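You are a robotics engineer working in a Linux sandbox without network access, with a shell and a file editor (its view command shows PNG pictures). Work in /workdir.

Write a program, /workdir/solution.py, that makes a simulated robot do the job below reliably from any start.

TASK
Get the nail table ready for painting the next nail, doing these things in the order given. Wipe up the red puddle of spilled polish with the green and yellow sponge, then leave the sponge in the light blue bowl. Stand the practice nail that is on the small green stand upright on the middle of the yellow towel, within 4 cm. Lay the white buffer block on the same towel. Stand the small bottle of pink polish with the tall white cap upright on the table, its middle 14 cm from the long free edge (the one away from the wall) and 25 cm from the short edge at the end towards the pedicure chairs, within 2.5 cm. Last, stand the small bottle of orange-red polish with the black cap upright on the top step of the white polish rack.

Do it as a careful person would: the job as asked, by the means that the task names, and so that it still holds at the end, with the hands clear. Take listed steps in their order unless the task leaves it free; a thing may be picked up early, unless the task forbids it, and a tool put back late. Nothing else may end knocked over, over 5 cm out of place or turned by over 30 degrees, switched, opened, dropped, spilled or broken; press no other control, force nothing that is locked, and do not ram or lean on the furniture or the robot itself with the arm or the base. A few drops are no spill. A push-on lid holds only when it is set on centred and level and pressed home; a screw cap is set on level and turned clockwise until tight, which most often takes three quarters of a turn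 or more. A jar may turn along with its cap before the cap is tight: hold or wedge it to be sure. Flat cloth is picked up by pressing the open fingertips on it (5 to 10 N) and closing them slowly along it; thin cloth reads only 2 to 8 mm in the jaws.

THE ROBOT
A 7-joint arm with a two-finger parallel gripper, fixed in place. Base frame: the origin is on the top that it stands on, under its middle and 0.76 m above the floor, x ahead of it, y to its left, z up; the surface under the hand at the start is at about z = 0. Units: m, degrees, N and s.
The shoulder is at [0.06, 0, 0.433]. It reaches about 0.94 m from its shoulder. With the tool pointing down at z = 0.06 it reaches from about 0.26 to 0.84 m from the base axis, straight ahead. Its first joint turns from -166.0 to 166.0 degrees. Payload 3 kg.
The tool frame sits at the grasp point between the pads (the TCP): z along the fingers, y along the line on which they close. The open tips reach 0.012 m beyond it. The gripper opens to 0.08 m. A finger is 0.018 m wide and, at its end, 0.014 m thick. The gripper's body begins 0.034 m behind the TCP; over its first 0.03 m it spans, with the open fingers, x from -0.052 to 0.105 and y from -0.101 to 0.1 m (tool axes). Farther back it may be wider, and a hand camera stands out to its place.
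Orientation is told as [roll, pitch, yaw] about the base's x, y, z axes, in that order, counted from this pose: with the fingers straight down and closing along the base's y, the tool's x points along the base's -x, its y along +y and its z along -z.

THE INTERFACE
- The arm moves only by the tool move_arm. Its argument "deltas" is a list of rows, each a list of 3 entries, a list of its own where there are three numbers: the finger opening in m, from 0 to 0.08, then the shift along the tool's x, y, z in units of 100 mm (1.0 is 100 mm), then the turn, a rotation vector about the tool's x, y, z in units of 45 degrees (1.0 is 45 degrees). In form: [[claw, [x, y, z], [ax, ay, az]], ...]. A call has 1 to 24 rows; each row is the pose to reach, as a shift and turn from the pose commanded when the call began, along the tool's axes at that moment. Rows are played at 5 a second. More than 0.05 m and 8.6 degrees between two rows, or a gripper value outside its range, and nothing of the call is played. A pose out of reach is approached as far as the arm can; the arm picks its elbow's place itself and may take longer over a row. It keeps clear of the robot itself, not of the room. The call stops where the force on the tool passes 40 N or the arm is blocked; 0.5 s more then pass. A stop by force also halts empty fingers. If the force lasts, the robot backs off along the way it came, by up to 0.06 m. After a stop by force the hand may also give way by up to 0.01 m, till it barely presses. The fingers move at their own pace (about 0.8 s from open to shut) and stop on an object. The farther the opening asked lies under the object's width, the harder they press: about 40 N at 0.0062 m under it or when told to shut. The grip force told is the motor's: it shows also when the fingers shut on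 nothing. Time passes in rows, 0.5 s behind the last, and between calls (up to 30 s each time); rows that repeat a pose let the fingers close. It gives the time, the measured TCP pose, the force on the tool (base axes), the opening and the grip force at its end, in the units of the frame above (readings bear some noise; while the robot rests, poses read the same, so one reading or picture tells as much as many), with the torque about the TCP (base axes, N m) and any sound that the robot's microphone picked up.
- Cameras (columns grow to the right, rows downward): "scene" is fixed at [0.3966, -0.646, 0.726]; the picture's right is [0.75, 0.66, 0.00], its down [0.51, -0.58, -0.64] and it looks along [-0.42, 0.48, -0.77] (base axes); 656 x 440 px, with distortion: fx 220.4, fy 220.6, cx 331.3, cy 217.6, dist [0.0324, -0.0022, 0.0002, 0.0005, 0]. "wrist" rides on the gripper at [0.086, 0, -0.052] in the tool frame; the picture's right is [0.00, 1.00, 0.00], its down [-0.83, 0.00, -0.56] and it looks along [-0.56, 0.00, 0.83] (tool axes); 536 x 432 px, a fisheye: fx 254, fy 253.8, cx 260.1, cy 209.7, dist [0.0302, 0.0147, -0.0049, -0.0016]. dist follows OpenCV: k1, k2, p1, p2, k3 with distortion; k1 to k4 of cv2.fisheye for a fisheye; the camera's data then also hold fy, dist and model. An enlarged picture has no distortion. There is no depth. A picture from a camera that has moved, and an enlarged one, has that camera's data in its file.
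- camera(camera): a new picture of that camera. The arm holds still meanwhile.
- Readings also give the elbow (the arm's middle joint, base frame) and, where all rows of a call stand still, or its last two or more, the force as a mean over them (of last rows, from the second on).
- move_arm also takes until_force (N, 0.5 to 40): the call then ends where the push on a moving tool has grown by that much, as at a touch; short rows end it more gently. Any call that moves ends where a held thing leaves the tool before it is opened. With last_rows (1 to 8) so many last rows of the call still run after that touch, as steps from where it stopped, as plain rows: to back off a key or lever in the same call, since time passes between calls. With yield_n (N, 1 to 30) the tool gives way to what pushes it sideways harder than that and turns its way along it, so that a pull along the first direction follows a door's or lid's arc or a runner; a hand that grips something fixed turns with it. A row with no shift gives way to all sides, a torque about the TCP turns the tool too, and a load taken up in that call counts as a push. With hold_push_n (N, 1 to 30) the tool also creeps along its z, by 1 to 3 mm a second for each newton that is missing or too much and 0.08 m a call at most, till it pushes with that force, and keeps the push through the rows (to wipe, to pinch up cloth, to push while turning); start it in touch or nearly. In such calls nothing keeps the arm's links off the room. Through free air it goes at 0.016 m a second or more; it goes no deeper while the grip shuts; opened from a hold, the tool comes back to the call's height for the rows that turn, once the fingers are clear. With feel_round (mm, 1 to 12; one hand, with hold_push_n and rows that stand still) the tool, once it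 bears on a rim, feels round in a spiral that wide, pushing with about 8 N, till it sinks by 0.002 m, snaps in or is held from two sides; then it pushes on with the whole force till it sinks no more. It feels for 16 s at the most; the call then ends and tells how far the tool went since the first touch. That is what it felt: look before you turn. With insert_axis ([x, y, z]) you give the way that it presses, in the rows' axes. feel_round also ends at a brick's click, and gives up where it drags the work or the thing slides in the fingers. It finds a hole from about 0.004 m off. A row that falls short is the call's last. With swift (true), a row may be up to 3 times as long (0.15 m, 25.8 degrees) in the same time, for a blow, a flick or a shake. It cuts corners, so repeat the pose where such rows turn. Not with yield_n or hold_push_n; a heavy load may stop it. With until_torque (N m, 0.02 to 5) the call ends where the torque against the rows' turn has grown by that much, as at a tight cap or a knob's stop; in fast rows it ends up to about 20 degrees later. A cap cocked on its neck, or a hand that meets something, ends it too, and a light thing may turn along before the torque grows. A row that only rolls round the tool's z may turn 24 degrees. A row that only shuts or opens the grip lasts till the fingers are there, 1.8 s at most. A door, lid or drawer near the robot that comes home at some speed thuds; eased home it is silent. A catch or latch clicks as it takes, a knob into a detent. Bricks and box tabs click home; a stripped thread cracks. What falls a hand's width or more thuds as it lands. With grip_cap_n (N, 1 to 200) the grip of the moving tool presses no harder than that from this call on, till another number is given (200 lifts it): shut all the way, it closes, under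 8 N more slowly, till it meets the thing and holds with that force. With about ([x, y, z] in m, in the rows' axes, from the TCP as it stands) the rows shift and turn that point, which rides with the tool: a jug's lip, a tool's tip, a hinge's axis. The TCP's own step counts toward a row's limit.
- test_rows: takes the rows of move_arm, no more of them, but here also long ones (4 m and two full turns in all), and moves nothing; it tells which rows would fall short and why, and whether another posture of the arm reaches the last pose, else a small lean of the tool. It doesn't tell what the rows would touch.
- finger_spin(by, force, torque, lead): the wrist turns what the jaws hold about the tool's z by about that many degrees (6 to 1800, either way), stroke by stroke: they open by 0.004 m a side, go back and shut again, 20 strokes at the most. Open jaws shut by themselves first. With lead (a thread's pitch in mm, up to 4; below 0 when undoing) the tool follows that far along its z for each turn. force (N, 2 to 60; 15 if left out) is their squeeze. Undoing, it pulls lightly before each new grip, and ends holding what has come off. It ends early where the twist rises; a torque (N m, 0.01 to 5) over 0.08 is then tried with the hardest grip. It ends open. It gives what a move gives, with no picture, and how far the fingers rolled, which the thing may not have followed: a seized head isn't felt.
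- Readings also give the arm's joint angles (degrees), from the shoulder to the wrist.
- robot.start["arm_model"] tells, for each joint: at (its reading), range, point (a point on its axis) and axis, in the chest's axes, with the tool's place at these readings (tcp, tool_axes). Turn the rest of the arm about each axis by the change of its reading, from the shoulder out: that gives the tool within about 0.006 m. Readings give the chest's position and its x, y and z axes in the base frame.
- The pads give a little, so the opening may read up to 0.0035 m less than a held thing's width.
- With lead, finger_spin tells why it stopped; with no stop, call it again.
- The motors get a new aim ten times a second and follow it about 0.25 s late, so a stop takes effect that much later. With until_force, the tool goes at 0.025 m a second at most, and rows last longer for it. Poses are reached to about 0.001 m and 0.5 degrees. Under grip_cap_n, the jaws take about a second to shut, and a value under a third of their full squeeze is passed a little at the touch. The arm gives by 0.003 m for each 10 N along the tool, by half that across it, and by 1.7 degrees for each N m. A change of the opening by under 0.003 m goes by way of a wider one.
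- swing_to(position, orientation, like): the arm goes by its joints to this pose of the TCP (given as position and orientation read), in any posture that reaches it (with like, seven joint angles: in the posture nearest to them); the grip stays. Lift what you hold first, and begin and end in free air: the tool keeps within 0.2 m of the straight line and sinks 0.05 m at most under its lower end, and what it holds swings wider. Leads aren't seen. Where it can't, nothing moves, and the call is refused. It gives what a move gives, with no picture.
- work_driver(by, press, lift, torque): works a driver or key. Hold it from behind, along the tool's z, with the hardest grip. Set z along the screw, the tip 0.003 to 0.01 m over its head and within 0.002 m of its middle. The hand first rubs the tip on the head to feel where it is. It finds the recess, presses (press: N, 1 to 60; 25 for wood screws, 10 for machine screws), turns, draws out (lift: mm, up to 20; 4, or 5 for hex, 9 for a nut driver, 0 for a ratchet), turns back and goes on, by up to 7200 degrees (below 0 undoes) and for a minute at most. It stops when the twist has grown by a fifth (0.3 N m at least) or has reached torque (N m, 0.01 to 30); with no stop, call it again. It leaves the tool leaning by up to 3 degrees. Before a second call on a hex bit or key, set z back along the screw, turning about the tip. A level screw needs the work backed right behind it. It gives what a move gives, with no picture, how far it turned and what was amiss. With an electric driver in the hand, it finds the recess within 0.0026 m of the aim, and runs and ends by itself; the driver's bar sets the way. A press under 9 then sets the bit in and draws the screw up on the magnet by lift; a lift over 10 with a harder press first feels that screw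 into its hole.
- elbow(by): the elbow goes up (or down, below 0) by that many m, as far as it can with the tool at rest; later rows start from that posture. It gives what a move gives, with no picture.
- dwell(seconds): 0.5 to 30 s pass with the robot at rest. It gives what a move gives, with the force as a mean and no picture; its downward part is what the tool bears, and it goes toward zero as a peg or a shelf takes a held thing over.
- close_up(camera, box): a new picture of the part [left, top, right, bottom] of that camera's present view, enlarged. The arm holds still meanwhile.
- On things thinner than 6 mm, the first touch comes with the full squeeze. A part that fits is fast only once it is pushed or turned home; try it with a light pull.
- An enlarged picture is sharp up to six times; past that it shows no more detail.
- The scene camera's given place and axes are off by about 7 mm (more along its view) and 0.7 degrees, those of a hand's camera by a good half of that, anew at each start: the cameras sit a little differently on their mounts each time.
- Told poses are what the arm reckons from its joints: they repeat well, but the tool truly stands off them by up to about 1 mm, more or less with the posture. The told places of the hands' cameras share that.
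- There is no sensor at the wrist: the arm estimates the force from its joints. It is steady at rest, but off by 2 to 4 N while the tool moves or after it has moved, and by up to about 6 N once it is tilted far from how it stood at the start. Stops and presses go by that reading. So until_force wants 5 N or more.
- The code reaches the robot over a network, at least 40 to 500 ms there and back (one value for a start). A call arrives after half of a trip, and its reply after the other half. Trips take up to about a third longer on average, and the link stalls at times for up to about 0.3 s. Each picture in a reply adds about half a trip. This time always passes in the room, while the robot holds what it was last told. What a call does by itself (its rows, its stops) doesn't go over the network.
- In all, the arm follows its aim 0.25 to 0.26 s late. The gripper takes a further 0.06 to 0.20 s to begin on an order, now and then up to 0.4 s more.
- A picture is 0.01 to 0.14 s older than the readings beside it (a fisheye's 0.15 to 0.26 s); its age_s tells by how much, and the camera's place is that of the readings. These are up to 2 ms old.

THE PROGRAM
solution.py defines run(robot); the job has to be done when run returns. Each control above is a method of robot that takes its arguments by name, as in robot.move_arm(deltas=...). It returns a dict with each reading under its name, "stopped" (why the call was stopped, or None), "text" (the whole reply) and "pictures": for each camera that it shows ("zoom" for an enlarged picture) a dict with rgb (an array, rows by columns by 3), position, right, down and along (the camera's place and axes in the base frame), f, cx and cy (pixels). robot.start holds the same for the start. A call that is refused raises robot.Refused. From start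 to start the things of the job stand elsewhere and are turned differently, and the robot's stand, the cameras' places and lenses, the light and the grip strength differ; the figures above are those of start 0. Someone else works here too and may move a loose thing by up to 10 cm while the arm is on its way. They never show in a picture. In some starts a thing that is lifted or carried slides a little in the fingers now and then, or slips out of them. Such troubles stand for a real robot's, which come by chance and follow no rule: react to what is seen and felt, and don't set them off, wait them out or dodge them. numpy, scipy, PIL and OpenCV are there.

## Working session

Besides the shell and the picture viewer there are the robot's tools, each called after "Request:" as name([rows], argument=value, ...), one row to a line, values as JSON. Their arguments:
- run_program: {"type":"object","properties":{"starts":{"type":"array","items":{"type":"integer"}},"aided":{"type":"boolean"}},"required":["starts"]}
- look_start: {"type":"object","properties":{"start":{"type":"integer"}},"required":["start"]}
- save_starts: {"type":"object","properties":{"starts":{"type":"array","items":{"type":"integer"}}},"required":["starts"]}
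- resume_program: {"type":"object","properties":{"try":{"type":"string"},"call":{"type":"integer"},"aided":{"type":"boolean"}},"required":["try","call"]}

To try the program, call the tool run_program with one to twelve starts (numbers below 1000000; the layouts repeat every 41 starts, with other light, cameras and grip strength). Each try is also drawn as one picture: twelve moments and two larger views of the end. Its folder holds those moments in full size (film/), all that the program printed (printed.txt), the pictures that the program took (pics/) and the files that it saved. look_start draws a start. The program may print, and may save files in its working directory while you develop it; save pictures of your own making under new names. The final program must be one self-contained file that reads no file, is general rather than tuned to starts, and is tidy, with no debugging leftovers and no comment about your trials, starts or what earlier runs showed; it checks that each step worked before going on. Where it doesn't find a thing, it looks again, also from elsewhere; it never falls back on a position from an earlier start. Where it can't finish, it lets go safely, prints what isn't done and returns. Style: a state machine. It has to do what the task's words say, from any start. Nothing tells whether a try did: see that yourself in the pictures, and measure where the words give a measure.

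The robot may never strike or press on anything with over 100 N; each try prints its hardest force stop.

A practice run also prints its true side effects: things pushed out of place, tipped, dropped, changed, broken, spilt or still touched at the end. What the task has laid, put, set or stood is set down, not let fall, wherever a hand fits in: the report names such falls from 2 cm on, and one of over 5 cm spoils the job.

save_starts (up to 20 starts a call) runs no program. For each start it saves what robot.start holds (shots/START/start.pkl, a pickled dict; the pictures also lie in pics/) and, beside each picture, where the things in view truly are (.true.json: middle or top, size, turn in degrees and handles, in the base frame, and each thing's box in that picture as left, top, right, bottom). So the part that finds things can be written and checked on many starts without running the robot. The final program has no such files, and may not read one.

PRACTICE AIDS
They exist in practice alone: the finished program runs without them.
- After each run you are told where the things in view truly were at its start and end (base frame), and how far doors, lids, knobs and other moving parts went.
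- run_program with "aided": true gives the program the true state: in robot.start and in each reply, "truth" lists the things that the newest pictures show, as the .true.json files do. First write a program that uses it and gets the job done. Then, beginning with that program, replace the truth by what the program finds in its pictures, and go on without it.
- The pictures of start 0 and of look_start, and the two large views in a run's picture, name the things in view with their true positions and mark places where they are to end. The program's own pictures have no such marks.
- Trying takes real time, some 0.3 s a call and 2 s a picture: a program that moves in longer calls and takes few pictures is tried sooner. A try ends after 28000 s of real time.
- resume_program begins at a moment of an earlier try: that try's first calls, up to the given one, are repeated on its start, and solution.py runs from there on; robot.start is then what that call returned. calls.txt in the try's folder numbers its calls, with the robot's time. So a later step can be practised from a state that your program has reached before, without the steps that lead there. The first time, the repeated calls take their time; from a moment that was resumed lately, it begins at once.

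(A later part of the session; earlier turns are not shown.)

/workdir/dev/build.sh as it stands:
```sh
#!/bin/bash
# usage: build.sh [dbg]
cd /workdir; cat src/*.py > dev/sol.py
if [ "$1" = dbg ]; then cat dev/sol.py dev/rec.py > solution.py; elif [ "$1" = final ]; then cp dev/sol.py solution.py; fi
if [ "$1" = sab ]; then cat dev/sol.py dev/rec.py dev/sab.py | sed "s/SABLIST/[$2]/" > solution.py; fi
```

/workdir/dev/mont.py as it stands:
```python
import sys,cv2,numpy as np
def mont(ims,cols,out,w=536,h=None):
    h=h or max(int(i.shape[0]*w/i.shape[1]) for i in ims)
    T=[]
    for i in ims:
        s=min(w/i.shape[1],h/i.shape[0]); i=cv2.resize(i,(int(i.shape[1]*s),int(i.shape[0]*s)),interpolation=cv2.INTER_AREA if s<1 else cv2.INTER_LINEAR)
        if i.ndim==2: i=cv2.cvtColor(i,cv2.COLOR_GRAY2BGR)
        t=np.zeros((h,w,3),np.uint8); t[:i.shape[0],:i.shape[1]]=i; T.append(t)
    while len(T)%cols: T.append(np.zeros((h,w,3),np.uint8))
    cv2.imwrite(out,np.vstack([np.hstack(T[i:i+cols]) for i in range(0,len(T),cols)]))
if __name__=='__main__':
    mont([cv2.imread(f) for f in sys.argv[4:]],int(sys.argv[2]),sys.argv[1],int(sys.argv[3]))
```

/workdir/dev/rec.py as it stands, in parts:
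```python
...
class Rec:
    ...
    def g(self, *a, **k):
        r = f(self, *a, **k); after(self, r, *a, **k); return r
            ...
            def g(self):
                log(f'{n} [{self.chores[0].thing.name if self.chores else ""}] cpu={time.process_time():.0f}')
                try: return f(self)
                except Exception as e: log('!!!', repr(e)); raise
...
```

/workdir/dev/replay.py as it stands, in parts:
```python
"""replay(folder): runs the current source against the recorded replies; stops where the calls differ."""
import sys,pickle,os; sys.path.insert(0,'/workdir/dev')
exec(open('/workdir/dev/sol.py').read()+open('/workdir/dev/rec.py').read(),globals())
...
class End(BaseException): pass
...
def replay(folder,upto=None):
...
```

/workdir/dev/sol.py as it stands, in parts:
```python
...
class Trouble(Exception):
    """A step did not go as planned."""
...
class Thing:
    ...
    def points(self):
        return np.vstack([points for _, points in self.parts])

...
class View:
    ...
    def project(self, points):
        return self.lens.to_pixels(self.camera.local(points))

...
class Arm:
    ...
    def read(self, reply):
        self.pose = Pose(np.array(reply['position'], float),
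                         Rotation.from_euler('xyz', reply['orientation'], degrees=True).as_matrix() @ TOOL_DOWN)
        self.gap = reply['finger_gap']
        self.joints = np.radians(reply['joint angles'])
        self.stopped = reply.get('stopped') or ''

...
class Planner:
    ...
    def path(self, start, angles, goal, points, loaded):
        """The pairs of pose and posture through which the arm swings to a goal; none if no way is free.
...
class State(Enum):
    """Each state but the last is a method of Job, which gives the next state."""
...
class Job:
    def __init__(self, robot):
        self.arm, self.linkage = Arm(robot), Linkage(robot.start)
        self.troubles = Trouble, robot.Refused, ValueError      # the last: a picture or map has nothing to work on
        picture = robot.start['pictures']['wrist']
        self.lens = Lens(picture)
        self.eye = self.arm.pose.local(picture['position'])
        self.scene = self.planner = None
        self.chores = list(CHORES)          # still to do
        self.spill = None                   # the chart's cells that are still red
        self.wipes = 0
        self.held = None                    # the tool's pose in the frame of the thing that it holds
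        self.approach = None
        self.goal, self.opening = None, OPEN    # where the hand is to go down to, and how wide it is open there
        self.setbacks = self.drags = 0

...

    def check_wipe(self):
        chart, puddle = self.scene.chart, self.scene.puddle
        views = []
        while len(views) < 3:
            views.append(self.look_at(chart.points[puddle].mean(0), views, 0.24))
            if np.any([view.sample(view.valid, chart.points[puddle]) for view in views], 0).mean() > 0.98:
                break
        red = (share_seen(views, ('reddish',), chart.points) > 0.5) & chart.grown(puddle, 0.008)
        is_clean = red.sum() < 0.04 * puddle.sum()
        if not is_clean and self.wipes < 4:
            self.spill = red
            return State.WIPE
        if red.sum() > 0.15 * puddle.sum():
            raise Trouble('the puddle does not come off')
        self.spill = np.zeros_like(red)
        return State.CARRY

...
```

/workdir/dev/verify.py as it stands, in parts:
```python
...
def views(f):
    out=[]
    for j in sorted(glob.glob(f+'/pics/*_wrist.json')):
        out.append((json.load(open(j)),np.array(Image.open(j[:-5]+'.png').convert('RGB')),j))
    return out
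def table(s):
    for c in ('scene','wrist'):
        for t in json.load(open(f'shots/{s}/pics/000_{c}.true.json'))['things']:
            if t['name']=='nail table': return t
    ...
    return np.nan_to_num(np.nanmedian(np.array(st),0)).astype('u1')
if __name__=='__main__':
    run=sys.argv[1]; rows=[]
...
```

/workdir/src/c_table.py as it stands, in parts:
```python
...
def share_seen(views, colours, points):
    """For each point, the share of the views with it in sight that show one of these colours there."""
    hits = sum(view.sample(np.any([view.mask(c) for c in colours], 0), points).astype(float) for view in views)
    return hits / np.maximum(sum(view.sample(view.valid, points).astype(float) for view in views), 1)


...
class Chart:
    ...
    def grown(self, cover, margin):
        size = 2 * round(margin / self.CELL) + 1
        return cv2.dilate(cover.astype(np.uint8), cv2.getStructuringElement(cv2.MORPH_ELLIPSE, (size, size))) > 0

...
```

```bash
cd /workdir; nproc; ls -d runs/03[0-6]_*/rec.pkl runs/02[6-9]_*/rec.pkl | wc -l; cat > dev/w1.py <<'E'
import sys; sys.path.insert(0,'/workdir/dev')
from replay import *
import replay as R
from multiprocessing import Pool
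import glob
def one(f):
    out=[]
    orig=R.Job.check_wipe
    def cw(self):
        n0=len(self.seen)
        chart,puddle=self.scene.chart,self.scene.puddle
        r=orig(self); views=self.seen[n0:]
        red=(R.share_seen(views,('reddish',),chart.points)>0.5)&chart.grown(puddle,0.008)
        c=chart.points[puddle].mean(0); g=np.arange(.07,-.07,-.001)
        Q=c+g[:,None,None]*self.scene.table.R[:,0]+g[None,:,None]*self.scene.table.R[:,1]
        px=views[0].project(Q).astype('f4'); im=cv2.remap(np.ascontiguousarray(views[0].rgb),px[...,0],px[...,1],1)
        cv2.putText(im,f'{f[5:8]}/{f.split("start")[1]} {red.sum()}/{puddle.sum()}',(2,12),0,.38,(0,0,255),1)
        out.append((f,int(red.sum()),int(puddle.sum()),len(views),im))
        if r is R.State.CARRY: raise R.End('done')
        return r
    R.Job.check_wipe=cw
    try: replay(f)
    except Exception as e: print(f,repr(e))
    R.Job.check_wipe=orig
    return out
if __name__=='__main__':
    fs=[os.path.dirname(p) for pat in sys.argv[1:] for p in sorted(glob.glob(f'runs/{pat}_*/rec.pkl'))]
    with Pool(4) as p: res=[r for o in p.map(one,fs,1) for r in o]
    for r in res: print(r[:4])
    ims=[r[4] for r in res]; ims+=[ims[0]*0]*(-len(ims)%7)
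    cv2.imwrite('dev/w1.png',np.vstack([np.hstack(ims[i:i+7]) for i in range(0,len(ims),7)])[...,::-1])
E
time timeout 550 python3 dev/w1.py 033 036 2>&1 | grep -v "^end: done"
```

```text
2
61
REACH: the hand did not get there ()
end: call 31: move_arm vs camera
REACH: the hand did not get there ()
end: call 31: move_arm vs camera
REACH: the hand did not get there ()
end: call 30: move_arm vs camera
REACH: the hand did not get there ()
end: call 32: move_arm vs camera
REACH: the hand did not get there ()
end: call 32: move_arm vs camera
('runs/033_start248', 5, 228, 1)
('runs/033_start251', 0, 231, 1)
('runs/033_start255', 2, 234, 1)
('runs/033_start256', 1, 230, 1)
('runs/033_start260', 3, 238, 1)
('runs/033_start261', 0, 230, 1)
('runs/033_start262', 0, 227, 1)
('runs/033_start267', 0, 228, 1)
('runs/033_start268', 0, 235, 1)
('runs/033_start270', 2, 230, 1)
('runs/033_start271', 0, 240, 1)
('runs/033_start272', 0, 240, 1)
real	1m18.615s
user	2m24.855s
sys	0m6.068s
```

View /workdir/dev/w1.png

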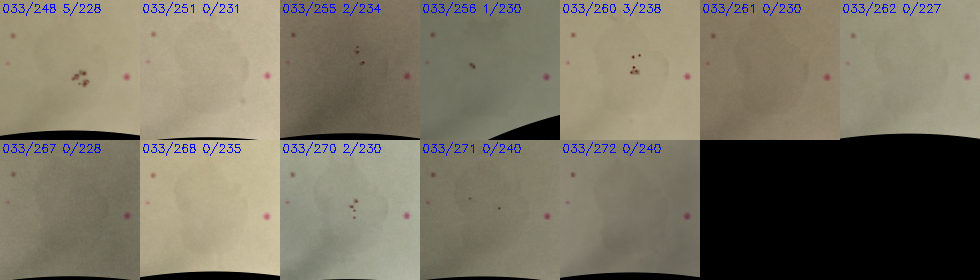

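```bash
cd /workdir; python3 - <<'E'
p='src/g_job.py'; s=open(p).read()
old=s[s.index("        is_clean = red.sum() < 0.04"):s.index("        self.spill = np.zeros_like(red)")]
new='''        share_left = red.sum() / puddle.sum()
        if share_left > 0.005 and self.wipes < 4:
            self.spill = red if share_left > 0.1 else puddle
            return State.WIPE
        if share_left > 0.1:
            raise Trouble('the puddle does not come off')
'''
s=s.replace(old,new)
s=s.replace('''    def check_wipe(self):
''','''    def check_wipe(self):
        """Looks at the puddle's place. A patch that is left is wiped by itself; for specks all is wiped again."""
''')
s=s.replace("# the chart's cells that are still red","# the chart's cells that are still to be wiped")
open(p,'w').write(s)
E
dev/build.sh dbg; diff dev/sol.py dev/final_v1.py; python3 -c "import ast;ast.parse(open('solution.py').read())"
```

```text
1240c1240
<         self.spill = None                   # the chart's cells that are still to be wiped
---
>         self.spill = None                   # the chart's cells that are still red
1685d1684
<         """Looks at the puddle's place. A patch that is left is wiped by itself; for specks all is wiped again."""
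1693,1695c1692,1694
<         share_left = red.sum() / puddle.sum()
<         if share_left > 0.005 and self.wipes < 4:
<             self.spill = red if share_left > 0.1 else puddle
---
>         is_clean = red.sum() < 0.04 * puddle.sum()
>         if not is_clean and self.wipes < 4:
>             self.spill = red
1697c1696
<         if share_left > 0.1:
---
>         if red.sum() > 0.15 * puddle.sum():
```

Request:
run_program(starts=[248,255,260,270,5008,5009], aided=true)

```text
start 248: the program ran to its end; ended at 352 s after 185 calls; force stops 0; side effects: none; picture: runs/039_start248/film.png
truly, at the start (base frame, m): sponge middle [0.096, -0.259, 0.016]; soak bowl middle [0.24, -0.41, 0.028], turned 0.0 degrees; practice nail on the green stand middle [0.414, 0.095, 0.013], turned 150.0 degrees; yellow hand towel middle [0.287, 0.582, 0.003], its own corners [[0.133, 0.432, 0.003], [0.415, 0.427, 0.003], [0.431, 0.714, 0.003], [0.148, 0.72, 0.003]], 100% lying open; white buffer block middle [0.203, 0.31, 0.013], turned 41.0 degrees; pink polish middle [0.2, 0.1, 0.025], turned -90.0 degrees; nail table top [0.255, 0.025, 0.0], turned 0.0 degrees; coral polish middle [0.26, 0.03, 0.025], turned -70.0 degrees; top step of the polish rack top [0.585, -0.071, 0.061], turned 8.0 degrees; nail lamp key middle [0.36, 0.3, 0.099], slid to -0.0 (shut 0.0, open 0.002); nail lamp middle [0.4, 0.3, 0.049], turned 0.0 degrees; pink polish brush cap middle [0.2, 0.1, 0.042], turned -90.0 degrees; coral polish brush cap middle [0.26, 0.03, 0.042], turned -70.0 degrees; nail lamp plug middle [0.624, 0.47, 0.2], turned -90.0 degrees; massage lotion pump middle [0.561, 0.54, 0.156], slid to -0.0 (shut 0.0, open 0.013); black polish brush cap middle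 [0.506, 0.05, 0.054], turned -80.0 degrees
truly, at the end (base frame, m): sponge middle [0.24, -0.41, 0.036]; soak bowl middle [0.24, -0.41, 0.028], turned 0.0 degrees; practice nail on the green stand middle [0.289, 0.586, 0.018], turned -149.0 degrees; yellow hand towel middle [0.287, 0.582, 0.003], its own corners [[0.133, 0.432, 0.003], [0.415, 0.427, 0.003], [0.431, 0.714, 0.003], [0.148, 0.72, 0.003]], 100% lying open; white buffer block middle [0.222, 0.592, 0.018], turned 57.0 degrees; pink polish middle [0.02, 0.497, 0.025], turned -24.0 degrees; nail table top [0.255, 0.025, 0.0], turned 0.0 degrees; coral polish middle [0.57, 0.035, 0.087], turned 80.0 degrees; top step of the polish rack top [0.585, -0.071, 0.061], turned 8.0 degrees; sanitiser spray trigger middle [0.404, -0.49, 0.18], turned to -0.0 degrees (shut 0.0, open 20.0); nail brush middle [0.05, -0.4, 0.017], turned 0.0 degrees; practice nail on the black stand middle [0.209, -0.21, 0.013], turned 0.0 degrees; cotton swab middle [0.325, -0.303, 0.003], turned 8.0 degrees; cotton swab middle [0.325, -0.282, 0.003], turned 4.0 degrees; cotton swab middle [0.325, -0.26, 0.003], turned 0.0 degrees; sanitiser spray middle [0.435, -0.49, 0.112], turned 0.0 degrees
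truly, parts that move: nail lamp key slides from 0 (shut) to 2 (open) mm: -0 at the start, -0 to -0 on the way, -0 at the end; massage lotion pump slides from 0 (shut) to 13 (open) mm: -0 at the start, -0 to -0 on the way, -0 at the end; sanitiser spray trigger turns from 0 (shut) to 20 (open) degrees: -0 at the start, -0 to -0 on the way, -0 at the end; dial turns from 0 (shut) to 355 (open) degrees: 0 at the start, 0 to 0 on the way, 0 at the end
The table is ready.

start 255: the program ran to its end; ended at 396 s after 196 calls; force stops 0; side effects: none; picture: runs/039_start255/film.png
truly, at the start (base frame, m): sponge middle [0.391, -0.05, 0.016]; soak bowl middle [0.23, -0.297, 0.028], turned 6.0 degrees; practice nail on the green stand middle [0.337, 0.292, 0.013], turned -129.0 degrees; yellow hand towel middle [0.287, 0.732, 0.003], its own corners [[0.133, 0.582, 0.003], [0.415, 0.577, 0.003], [0.431, 0.864, 0.003], [0.148, 0.87, 0.003]], 100% lying open; white buffer block middle [0.427, 0.294, 0.013], turned -30.0 degrees; pink polish middle [0.2, 0.25, 0.025], turned -90.0 degrees; nail table top [0.255, 0.175, 0.0], turned 0.0 degrees; coral polish middle [0.26, 0.18, 0.025], turned -70.0 degrees; top step of the polish rack top [0.585, 0.09, 0.061], turned 0.0 degrees; taupe polish brush cap middle [0.587, 0.13, 0.104], turned -95.0 degrees; teal polish brush cap middle [0.587, 0.075, 0.104], turned -94.0 degrees; yellow polish brush cap middle [0.587, 0.02, 0.104], turned -80.0 degrees; mint polish brush cap middle [0.523, 0.09, 0.054], turned -101.0 degrees; white polish brush cap middle [0.523, 0.155, 0.054], turned -84.0 degrees; taupe polish middle [0.587, 0.13, 0.087], turned -95.0 degrees; navy polish brush cap middle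 [0.523, 0.025, 0.054], turned -82.0 degrees
truly, at the end (base frame, m): sponge middle [0.231, -0.297, 0.036]; soak bowl middle [0.23, -0.297, 0.028], turned 6.0 degrees; practice nail on the green stand middle [0.288, 0.737, 0.018], turned -86.0 degrees; yellow hand towel middle [0.288, 0.733, 0.003], its own corners [[0.136, 0.585, 0.003], [0.414, 0.577, 0.003], [0.431, 0.864, 0.003], [0.149, 0.869, 0.003]], 100% lying open; white buffer block middle [0.218, 0.675, 0.018], turned -3.0 degrees; pink polish middle [0.021, 0.65, 0.025], turned -140.0 degrees; coral polish middle [0.587, 0.199, 0.087], turned 90.0 degrees; top step of the polish rack top [0.585, 0.09, 0.061], turned 0.0 degrees; sanitiser spray trigger middle [0.404, -0.34, 0.18], turned to -0.0 degrees (shut 0.0, open 20.0); sanitiser spray middle [0.435, -0.34, 0.112], turned 0.0 degrees; pumice stone middle [0.23, -0.45, 0.016], turned 20.0 degrees; nail brush middle [0.05, -0.25, 0.017], turned 0.0 degrees; spa disinfectant cap middle [0.565, -0.32, 0.174], turned -90.0 degrees; black emery board middle [0.05, -0.35, 0.002], turned 0.0 degrees; practice nail on the blue stand middle [0.4, -0.23, 0.013], turned 0.0 degrees; cotton swab middle [0.325, -0.153, 0.003], turned 8.0 degrees
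truly, parts that move: nail lamp key slides from 0 (shut) to 2 (open) mm: -0 at the start, -0 to -0 on the way, -0 at the end; sanitiser spray trigger turns from 0 (shut) to 20 (open) degrees: -0 at the start, -0 to -0 on the way, -0 at the end; massage lotion pump slides from 0 (shut) to 13 (open) mm: -0 at the start, -0 to -0 on the way, -0 at the end; dial turns from 0 (shut) to 355 (open) degrees: 0 at the start, 0 to 0 on the way, 0 at the end
The table is ready.

start 260: the program ran to its end; ended at 358 s after 206 calls; force stops 0; side effects: none; picture: runs/039_start260/film.png
truly, at the start (base frame, m): sponge middle [0.095, -0.262, 0.016]; soak bowl middle [0.258, -0.544, 0.028], turned -6.0 degrees; practice nail on the green stand middle [0.436, -0.051, 0.013], turned -96.0 degrees; yellow hand towel middle [0.287, 0.482, 0.003], its own corners [[0.133, 0.332, 0.003], [0.415, 0.327, 0.003], [0.431, 0.614, 0.003], [0.148, 0.62, 0.003]], 100% lying open; white buffer block middle [0.277, 0.06, 0.013], turned 7.0 degrees; pink polish middle [0.2, 0.0, 0.025], turned -90.0 degrees; nail table top [0.255, -0.075, 0.0], turned 0.0 degrees; coral polish middle [0.26, -0.07, 0.025], turned -70.0 degrees; top step of the polish rack top [0.585, -0.16, 0.061], turned 0.0 degrees; teal polish brush cap middle [0.587, -0.175, 0.104], turned -94.0 degrees; yellow polish brush cap middle [0.587, -0.23, 0.104], turned -80.0 degrees; taupe polish brush cap middle [0.587, -0.12, 0.104], turned -95.0 degrees; mint polish brush cap middle [0.523, -0.16, 0.054], turned -101.0 degrees; navy polish brush cap middle [0.523, -0.225, 0.054], turned -82.0 degrees; lilac polish brush cap middle [0.587, -0.285, 0.104], turned -100.0 degrees; white polish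 brush cap middle [0.523, -0.095, 0.054], turned -84.0 degrees
truly, at the end (base frame, m): sponge middle [0.258, -0.544, 0.036]; soak bowl middle [0.258, -0.544, 0.028], turned -6.0 degrees; yellow hand towel middle [0.288, 0.482, 0.003], its own corners [[0.133, 0.333, 0.003], [0.415, 0.327, 0.003], [0.431, 0.614, 0.003], [0.148, 0.619, 0.003]], 100% lying open; nail table top [0.255, -0.075, 0.0], turned 0.0 degrees; coral polish middle [0.587, -0.051, 0.087], turned 110.0 degrees; top step of the polish rack top [0.585, -0.16, 0.061], turned 0.0 degrees; practice nail on the black stand middle [0.209, -0.31, 0.013], turned 0.0 degrees; practice nail on the grey stand middle [0.197, -0.235, 0.013], turned 0.0 degrees; nail brush middle [0.05, -0.5, 0.017], turned 0.0 degrees; sanitiser spray trigger middle [0.404, -0.59, 0.18], turned to -0.0 degrees (shut 0.0, open 20.0); cotton swab middle [0.325, -0.36, 0.003], turned 0.0 degrees; cotton swab middle [0.325, -0.382, 0.003], turned 4.0 degrees; cotton swab middle [0.325, -0.403, 0.003], turned 8.0 degrees; practice nail on the gold stand middle [0.185, -0.16, 0.013], turned 0.0 degrees; remover dish middle [0.42, -0.39, 0.017], turned 0.0 degrees; black emery board middle [0.05, -0.6, 0.002], turned 0.0 degrees
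truly, parts that move: nail lamp key slides from 0 (shut) to 2 (open) mm: -0 at the start, -0 to -0 on the way, -0 at the end; sanitiser spray trigger turns from 0 (shut) to 20 (open) degrees: -0 at the start, -0 to -0 on the way, -0 at the end; massage lotion pump slides from 0 (shut) to 13 (open) mm: -0 at the start, -0 to -0 on the way, -0 at the end; dial turns from 0 (shut) to 355 (open) degrees: 0 at the start, 0 to 0 on the way, 0 at the end
GRIP: the pink polish has left the fingers
The table is ready.

start 270: the program ran to its end; ended at 316 s after 200 calls; force stops 0; side effects: none; picture: runs/039_start270/film.png
truly, at the start (base frame, m): sponge middle [0.122, -0.168, 0.016]; soak bowl middle [0.258, -0.331, 0.028], turned -95.0 degrees; practice nail on the green stand middle [0.34, 0.26, 0.013], turned -10.0 degrees; yellow hand towel middle [0.287, 0.682, 0.003], its own corners [[0.133, 0.532, 0.003], [0.415, 0.527, 0.003], [0.431, 0.814, 0.003], [0.148, 0.82, 0.003]], 100% lying open; white buffer block middle [0.196, 0.303, 0.013], turned 100.0 degrees; pink polish middle [0.2, 0.2, 0.025], turned -90.0 degrees; nail table top [0.255, 0.125, 0.0], turned 0.0 degrees; coral polish middle [0.26, 0.13, 0.025], turned -70.0 degrees; top step of the polish rack top [0.585, 0.04, 0.061], turned 0.0 degrees; nail lamp key middle [0.36, 0.4, 0.099], slid to -0.0 (shut 0.0, open 0.002); nail lamp middle [0.4, 0.4, 0.049], turned 0.0 degrees; nail lamp plug middle [0.624, 0.57, 0.2], turned -90.0 degrees; black polish brush cap middle [0.523, 0.17, 0.054], turned -88.0 degrees; nail lamp cord middle [0.584, 0.507, 0.036]; massage lotion pump middle [0.561, 0.64, 0.156], slid to -0.0 (shut 0.0, open 0.013); black polish middle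 [0.523, 0.17, 0.037], turned -88.0 degrees
truly, at the end (base frame, m): sponge middle [0.258, -0.331, 0.037]; soak bowl middle [0.258, -0.331, 0.028], turned -95.0 degrees; practice nail on the green stand middle [0.29, 0.686, 0.018], turned 16.0 degrees; yellow hand towel middle [0.287, 0.682, 0.003], its own corners [[0.133, 0.532, 0.003], [0.415, 0.528, 0.003], [0.431, 0.814, 0.003], [0.148, 0.82, 0.003]], 100% lying open; white buffer block middle [0.357, 0.613, 0.018], turned 87.0 degrees; nail table top [0.255, 0.125, 0.0], turned 0.0 degrees; coral polish middle [0.588, 0.148, 0.087], turned 83.0 degrees; top step of the polish rack top [0.585, 0.04, 0.061], turned 0.0 degrees; sanitiser spray trigger middle [0.404, -0.39, 0.18], turned to -0.0 degrees (shut 0.0, open 20.0); sanitiser spray middle [0.435, -0.39, 0.112], turned 0.0 degrees; spa disinfectant cap middle [0.565, -0.37, 0.174], turned -90.0 degrees; pumice stone middle [0.23, -0.5, 0.016], turned 20.0 degrees; practice nail on the blue stand middle [0.4, -0.28, 0.013], turned 0.0 degrees; cotton swab middle [0.325, -0.203, 0.003], turned 8.0 degrees; cotton swab middle [0.325, -0.182, 0.003], turned 4.0 degrees; nail brush middle [0.05, -0.3, 0.017], turned 0.0 degrees
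truly, parts that move: nail lamp key slides from 0 (shut) to 2 (open) mm: -0 at the start, -0 to -0 on the way, -0 at the end; massage lotion pump slides from 0 (shut) to 13 (open) mm: -0 at the start, -0 to -0 on the way, -0 at the end; sanitiser spray trigger turns from 0 (shut) to 20 (open) degrees: -0 at the start, -0 to -0 on the way, -0 at the end; dial turns from 0 (shut) to 355 (open) degrees: 0 at the start, 0 to 0 on the way, 0 at the end
The table is ready.

start 5008: the program ran to its end; ended at 313 s after 175 calls; force stops 0; side effects: none; picture: runs/039_start5008/film.png
truly, at the start (base frame, m): sponge middle [0.323, 0.018, 0.016]; soak bowl middle [0.24, -0.21, 0.028], turned 0.0 degrees; practice nail on the green stand middle [0.324, 0.297, 0.013], turned 57.0 degrees; yellow hand towel middle [0.287, 0.782, 0.003], its own corners [[0.133, 0.632, 0.003], [0.415, 0.627, 0.003], [0.431, 0.914, 0.003], [0.148, 0.92, 0.003]], 100% lying open; white buffer block middle [0.172, 0.462, 0.013], turned -75.0 degrees; pink polish middle [0.2, 0.3, 0.025], turned -90.0 degrees; nail table top [0.255, 0.225, 0.0], turned 0.0 degrees; coral polish middle [0.26, 0.23, 0.025], turned -70.0 degrees; top step of the polish rack top [0.568, 0.174, 0.061], turned -17.0 degrees; nail lamp key middle [0.36, 0.5, 0.099], slid to -0.0 (shut 0.0, open 0.002); nail lamp middle [0.4, 0.5, 0.049], turned 0.0 degrees; pink polish brush cap middle [0.2, 0.3, 0.042], turned -90.0 degrees; coral polish brush cap middle [0.26, 0.23, 0.042], turned -70.0 degrees; black polish brush cap middle [0.545, 0.317, 0.054], turned -104.0 degrees; white polish brush cap middle [0.527, 0.254, 0.054], turned -100.0 degrees; black polish middle [0.545, 0.317,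 0.037], turned -104.0 degrees
truly, at the end (base frame, m): sponge middle [0.24, -0.21, 0.037]; soak bowl middle [0.24, -0.21, 0.028], turned 0.0 degrees; practice nail on the green stand middle [0.292, 0.79, 0.018], turned -113.0 degrees; yellow hand towel middle [0.287, 0.782, 0.003], its own corners [[0.133, 0.632, 0.003], [0.415, 0.627, 0.003], [0.431, 0.914, 0.003], [0.148, 0.92, 0.003]], 100% lying open; white buffer block middle [0.22, 0.724, 0.018], turned -3.0 degrees; pink polish middle [0.019, 0.703, 0.025], turned -57.0 degrees; nail table top [0.255, 0.225, 0.0], turned 0.0 degrees; coral polish middle [0.6, 0.278, 0.087], turned 107.0 degrees; sanitiser spray trigger middle [0.404, -0.29, 0.18], turned to -0.0 degrees (shut 0.0, open 20.0); sanitiser spray middle [0.435, -0.29, 0.112], turned 0.0 degrees; pumice stone middle [0.23, -0.4, 0.016], turned 20.0 degrees; spa disinfectant cap middle [0.565, -0.27, 0.174], turned -90.0 degrees; practice nail on the blue stand middle [0.4, -0.18, 0.013], turned 0.0 degrees; teaspoon middle [0.41, -0.43, 0.007], turned 10.0 degrees; black emery board middle [0.05, -0.3, 0.002], turned 0.0 degrees; nail brush middle [0.05, -0.2, 0.017], turned 0.0 degrees
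truly, parts that move: nail lamp key slides from 0 (shut) to 2 (open) mm: -0 at the start, -0 to -0 on the way, -0 at the end; sanitiser spray trigger turns from 0 (shut) to 20 (open) degrees: -0 at the start, -0 to -0 on the way, -0 at the end; massage lotion pump slides from 0 (shut) to 13 (open) mm: -0 at the start, -0 to -0 on the way, -0 at the end; dial turns from 0 (shut) to 355 (open) degrees: 0 at the start, 0 to 0 on the way, 0 at the end
The table is ready.

start 5009: the program ran to its end; ended at 336 s after 206 calls; force stops 0; side effects: none; picture: runs/039_start5009/film.png
truly, at the start (base frame, m): sponge middle [0.25, -0.141, 0.016]; soak bowl middle [0.01, -0.297, 0.028], turned 30.0 degrees; practice nail on the green stand middle [0.497, 0.052, 0.013], turned 16.0 degrees; yellow hand towel middle [0.756, 0.421, 0.003], its own corners [[0.541, 0.424, 0.003], [0.737, 0.221, 0.003], [0.951, 0.413, 0.003], [0.755, 0.617, 0.003]], 100% lying open; white buffer block middle [0.514, 0.244, 0.013], turned 154.0 degrees; pink polish middle [0.353, 0.142, 0.025], turned -135.0 degrees; nail table top [0.339, 0.05, 0.0], turned -45.0 degrees; coral polish middle [0.346, 0.05, 0.025], turned -115.0 degrees; top step of the polish rack top [0.513, -0.244, 0.061], turned -45.0 degrees; black polish brush cap middle [0.561, -0.108, 0.054], turned -133.0 degrees; coral polish brush cap middle [0.346, 0.05, 0.042], turned -115.0 degrees; nail lamp key middle [0.608, 0.17, 0.099], slid to -0.0 (shut 0.0, open 0.002); white polish brush cap middle [0.515, -0.154, 0.054], turned -129.0 degrees; pink polish brush cap middle [0.353, 0.142, 0.042], turned -135.0 degrees; taupe polish brush cap middle [0.542, -0.217, 0.104], turned -140.0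 degrees; black polish middle [0.561, -0.108, 0.037], turned -133.0 degrees
truly, at the end (base frame, m): sponge middle [0.011, -0.297, 0.036]; soak bowl middle [0.01, -0.297, 0.028], turned 30.0 degrees; practice nail on the green stand middle [0.744, 0.408, 0.018], turned 29.0 degrees; yellow hand towel middle [0.756, 0.421, 0.003], its own corners [[0.541, 0.424, 0.003], [0.737, 0.222, 0.003], [0.95, 0.412, 0.003], [0.755, 0.617, 0.003]], 100% lying open; white buffer block middle [0.669, 0.426, 0.018], turned 160.0 degrees; pink polish middle [0.506, 0.546, 0.025], turned -102.0 degrees; nail table top [0.339, 0.05, 0.0], turned -45.0 degrees; coral polish middle [0.592, -0.166, 0.087], turned 19.0 degrees; top step of the polish rack top [0.513, -0.244, 0.061], turned -45.0 degrees; sanitiser spray trigger middle [0.081, -0.42, 0.18], turned to -0.0 degrees (shut 0.0, open 20.0); sanitiser spray middle [0.103, -0.442, 0.112], turned -45.0 degrees; pumice stone middle [-0.12, -0.375, 0.016], turned -25.0 degrees; spa disinfectant cap middle [0.209, -0.519, 0.174], turned -135.0 degrees; teaspoon middle [-0.014, -0.523, 0.007], turned -35.0 degrees; salt tub lid middle [0.11, -0.605, 0.081], turned -135.0 degrees; practice nail on the blue stand middle [0.156, -0.339, 0.013], turned -45.0 degrees
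truly, parts that move: nail lamp key slides from 0 (shut) to 2 (open) mm: -0 at the start, -0 to -0 on the way, -0 at the end; sanitiser spray trigger turns from 0 (shut) to 20 (open) degrees: -0 at the start, -0 to -0 on the way, -0 at the end; massage lotion pump slides from 0 (shut) to 13 (open) mm: -0 at the start, -0 to -0 on the way, -0 at the end; dial turns from 0 (shut) to 355 (open) degrees: 0 at the start, 0 to 0 on the way, 0 at the end
GRIP: the pink polish has left the fingers
The table is ready.
```

```bash
cd /workdir; time timeout 550 python3 dev/w1.py 039 2>&1 | grep -v "^end: done"; grep -c "^WIPE" runs/039_*/log.txt
```

```text
('runs/039_start248', 0, 229, 1)
('runs/039_start255', 4, 235, 1)
('runs/039_start255', 1, 235, 1)
('runs/039_start260', 1, 241, 1)
('runs/039_start270', 0, 237, 1)
('runs/039_start5008', 0, 230, 1)
('runs/039_start5009', 8, 233, 1)
('runs/039_start5009', 0, 233, 1)
runs/039_start248/log.txt:1
runs/039_start255/log.txt:2
runs/039_start260/log.txt:1
runs/039_start270/log.txt:1
runs/039_start5008/log.txt:1
runs/039_start5009/log.txt:2
real	0m40.120s
user	1m0.602s
sys	0m2.848s
```

View /workdir/dev/w1.png

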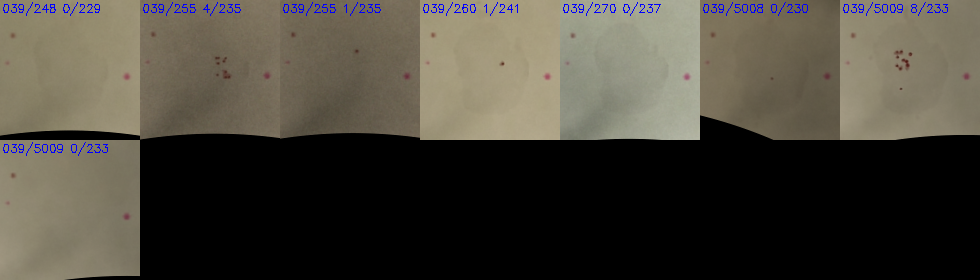

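```bash
cd /workdir; dev/build.sh final; cp solution.py dev/final_v2.py; md5sum solution.py; awk 'length>120' solution.py | wc -l; python3 -m pyflakes solution.py 2>&1 | head; grep -n "open(\|pickle\|truth" solution.py
```

```text
a9590bd48a03d06f64b654619c125a10  solution.py
0
python3.13: No module named pyflakes
```

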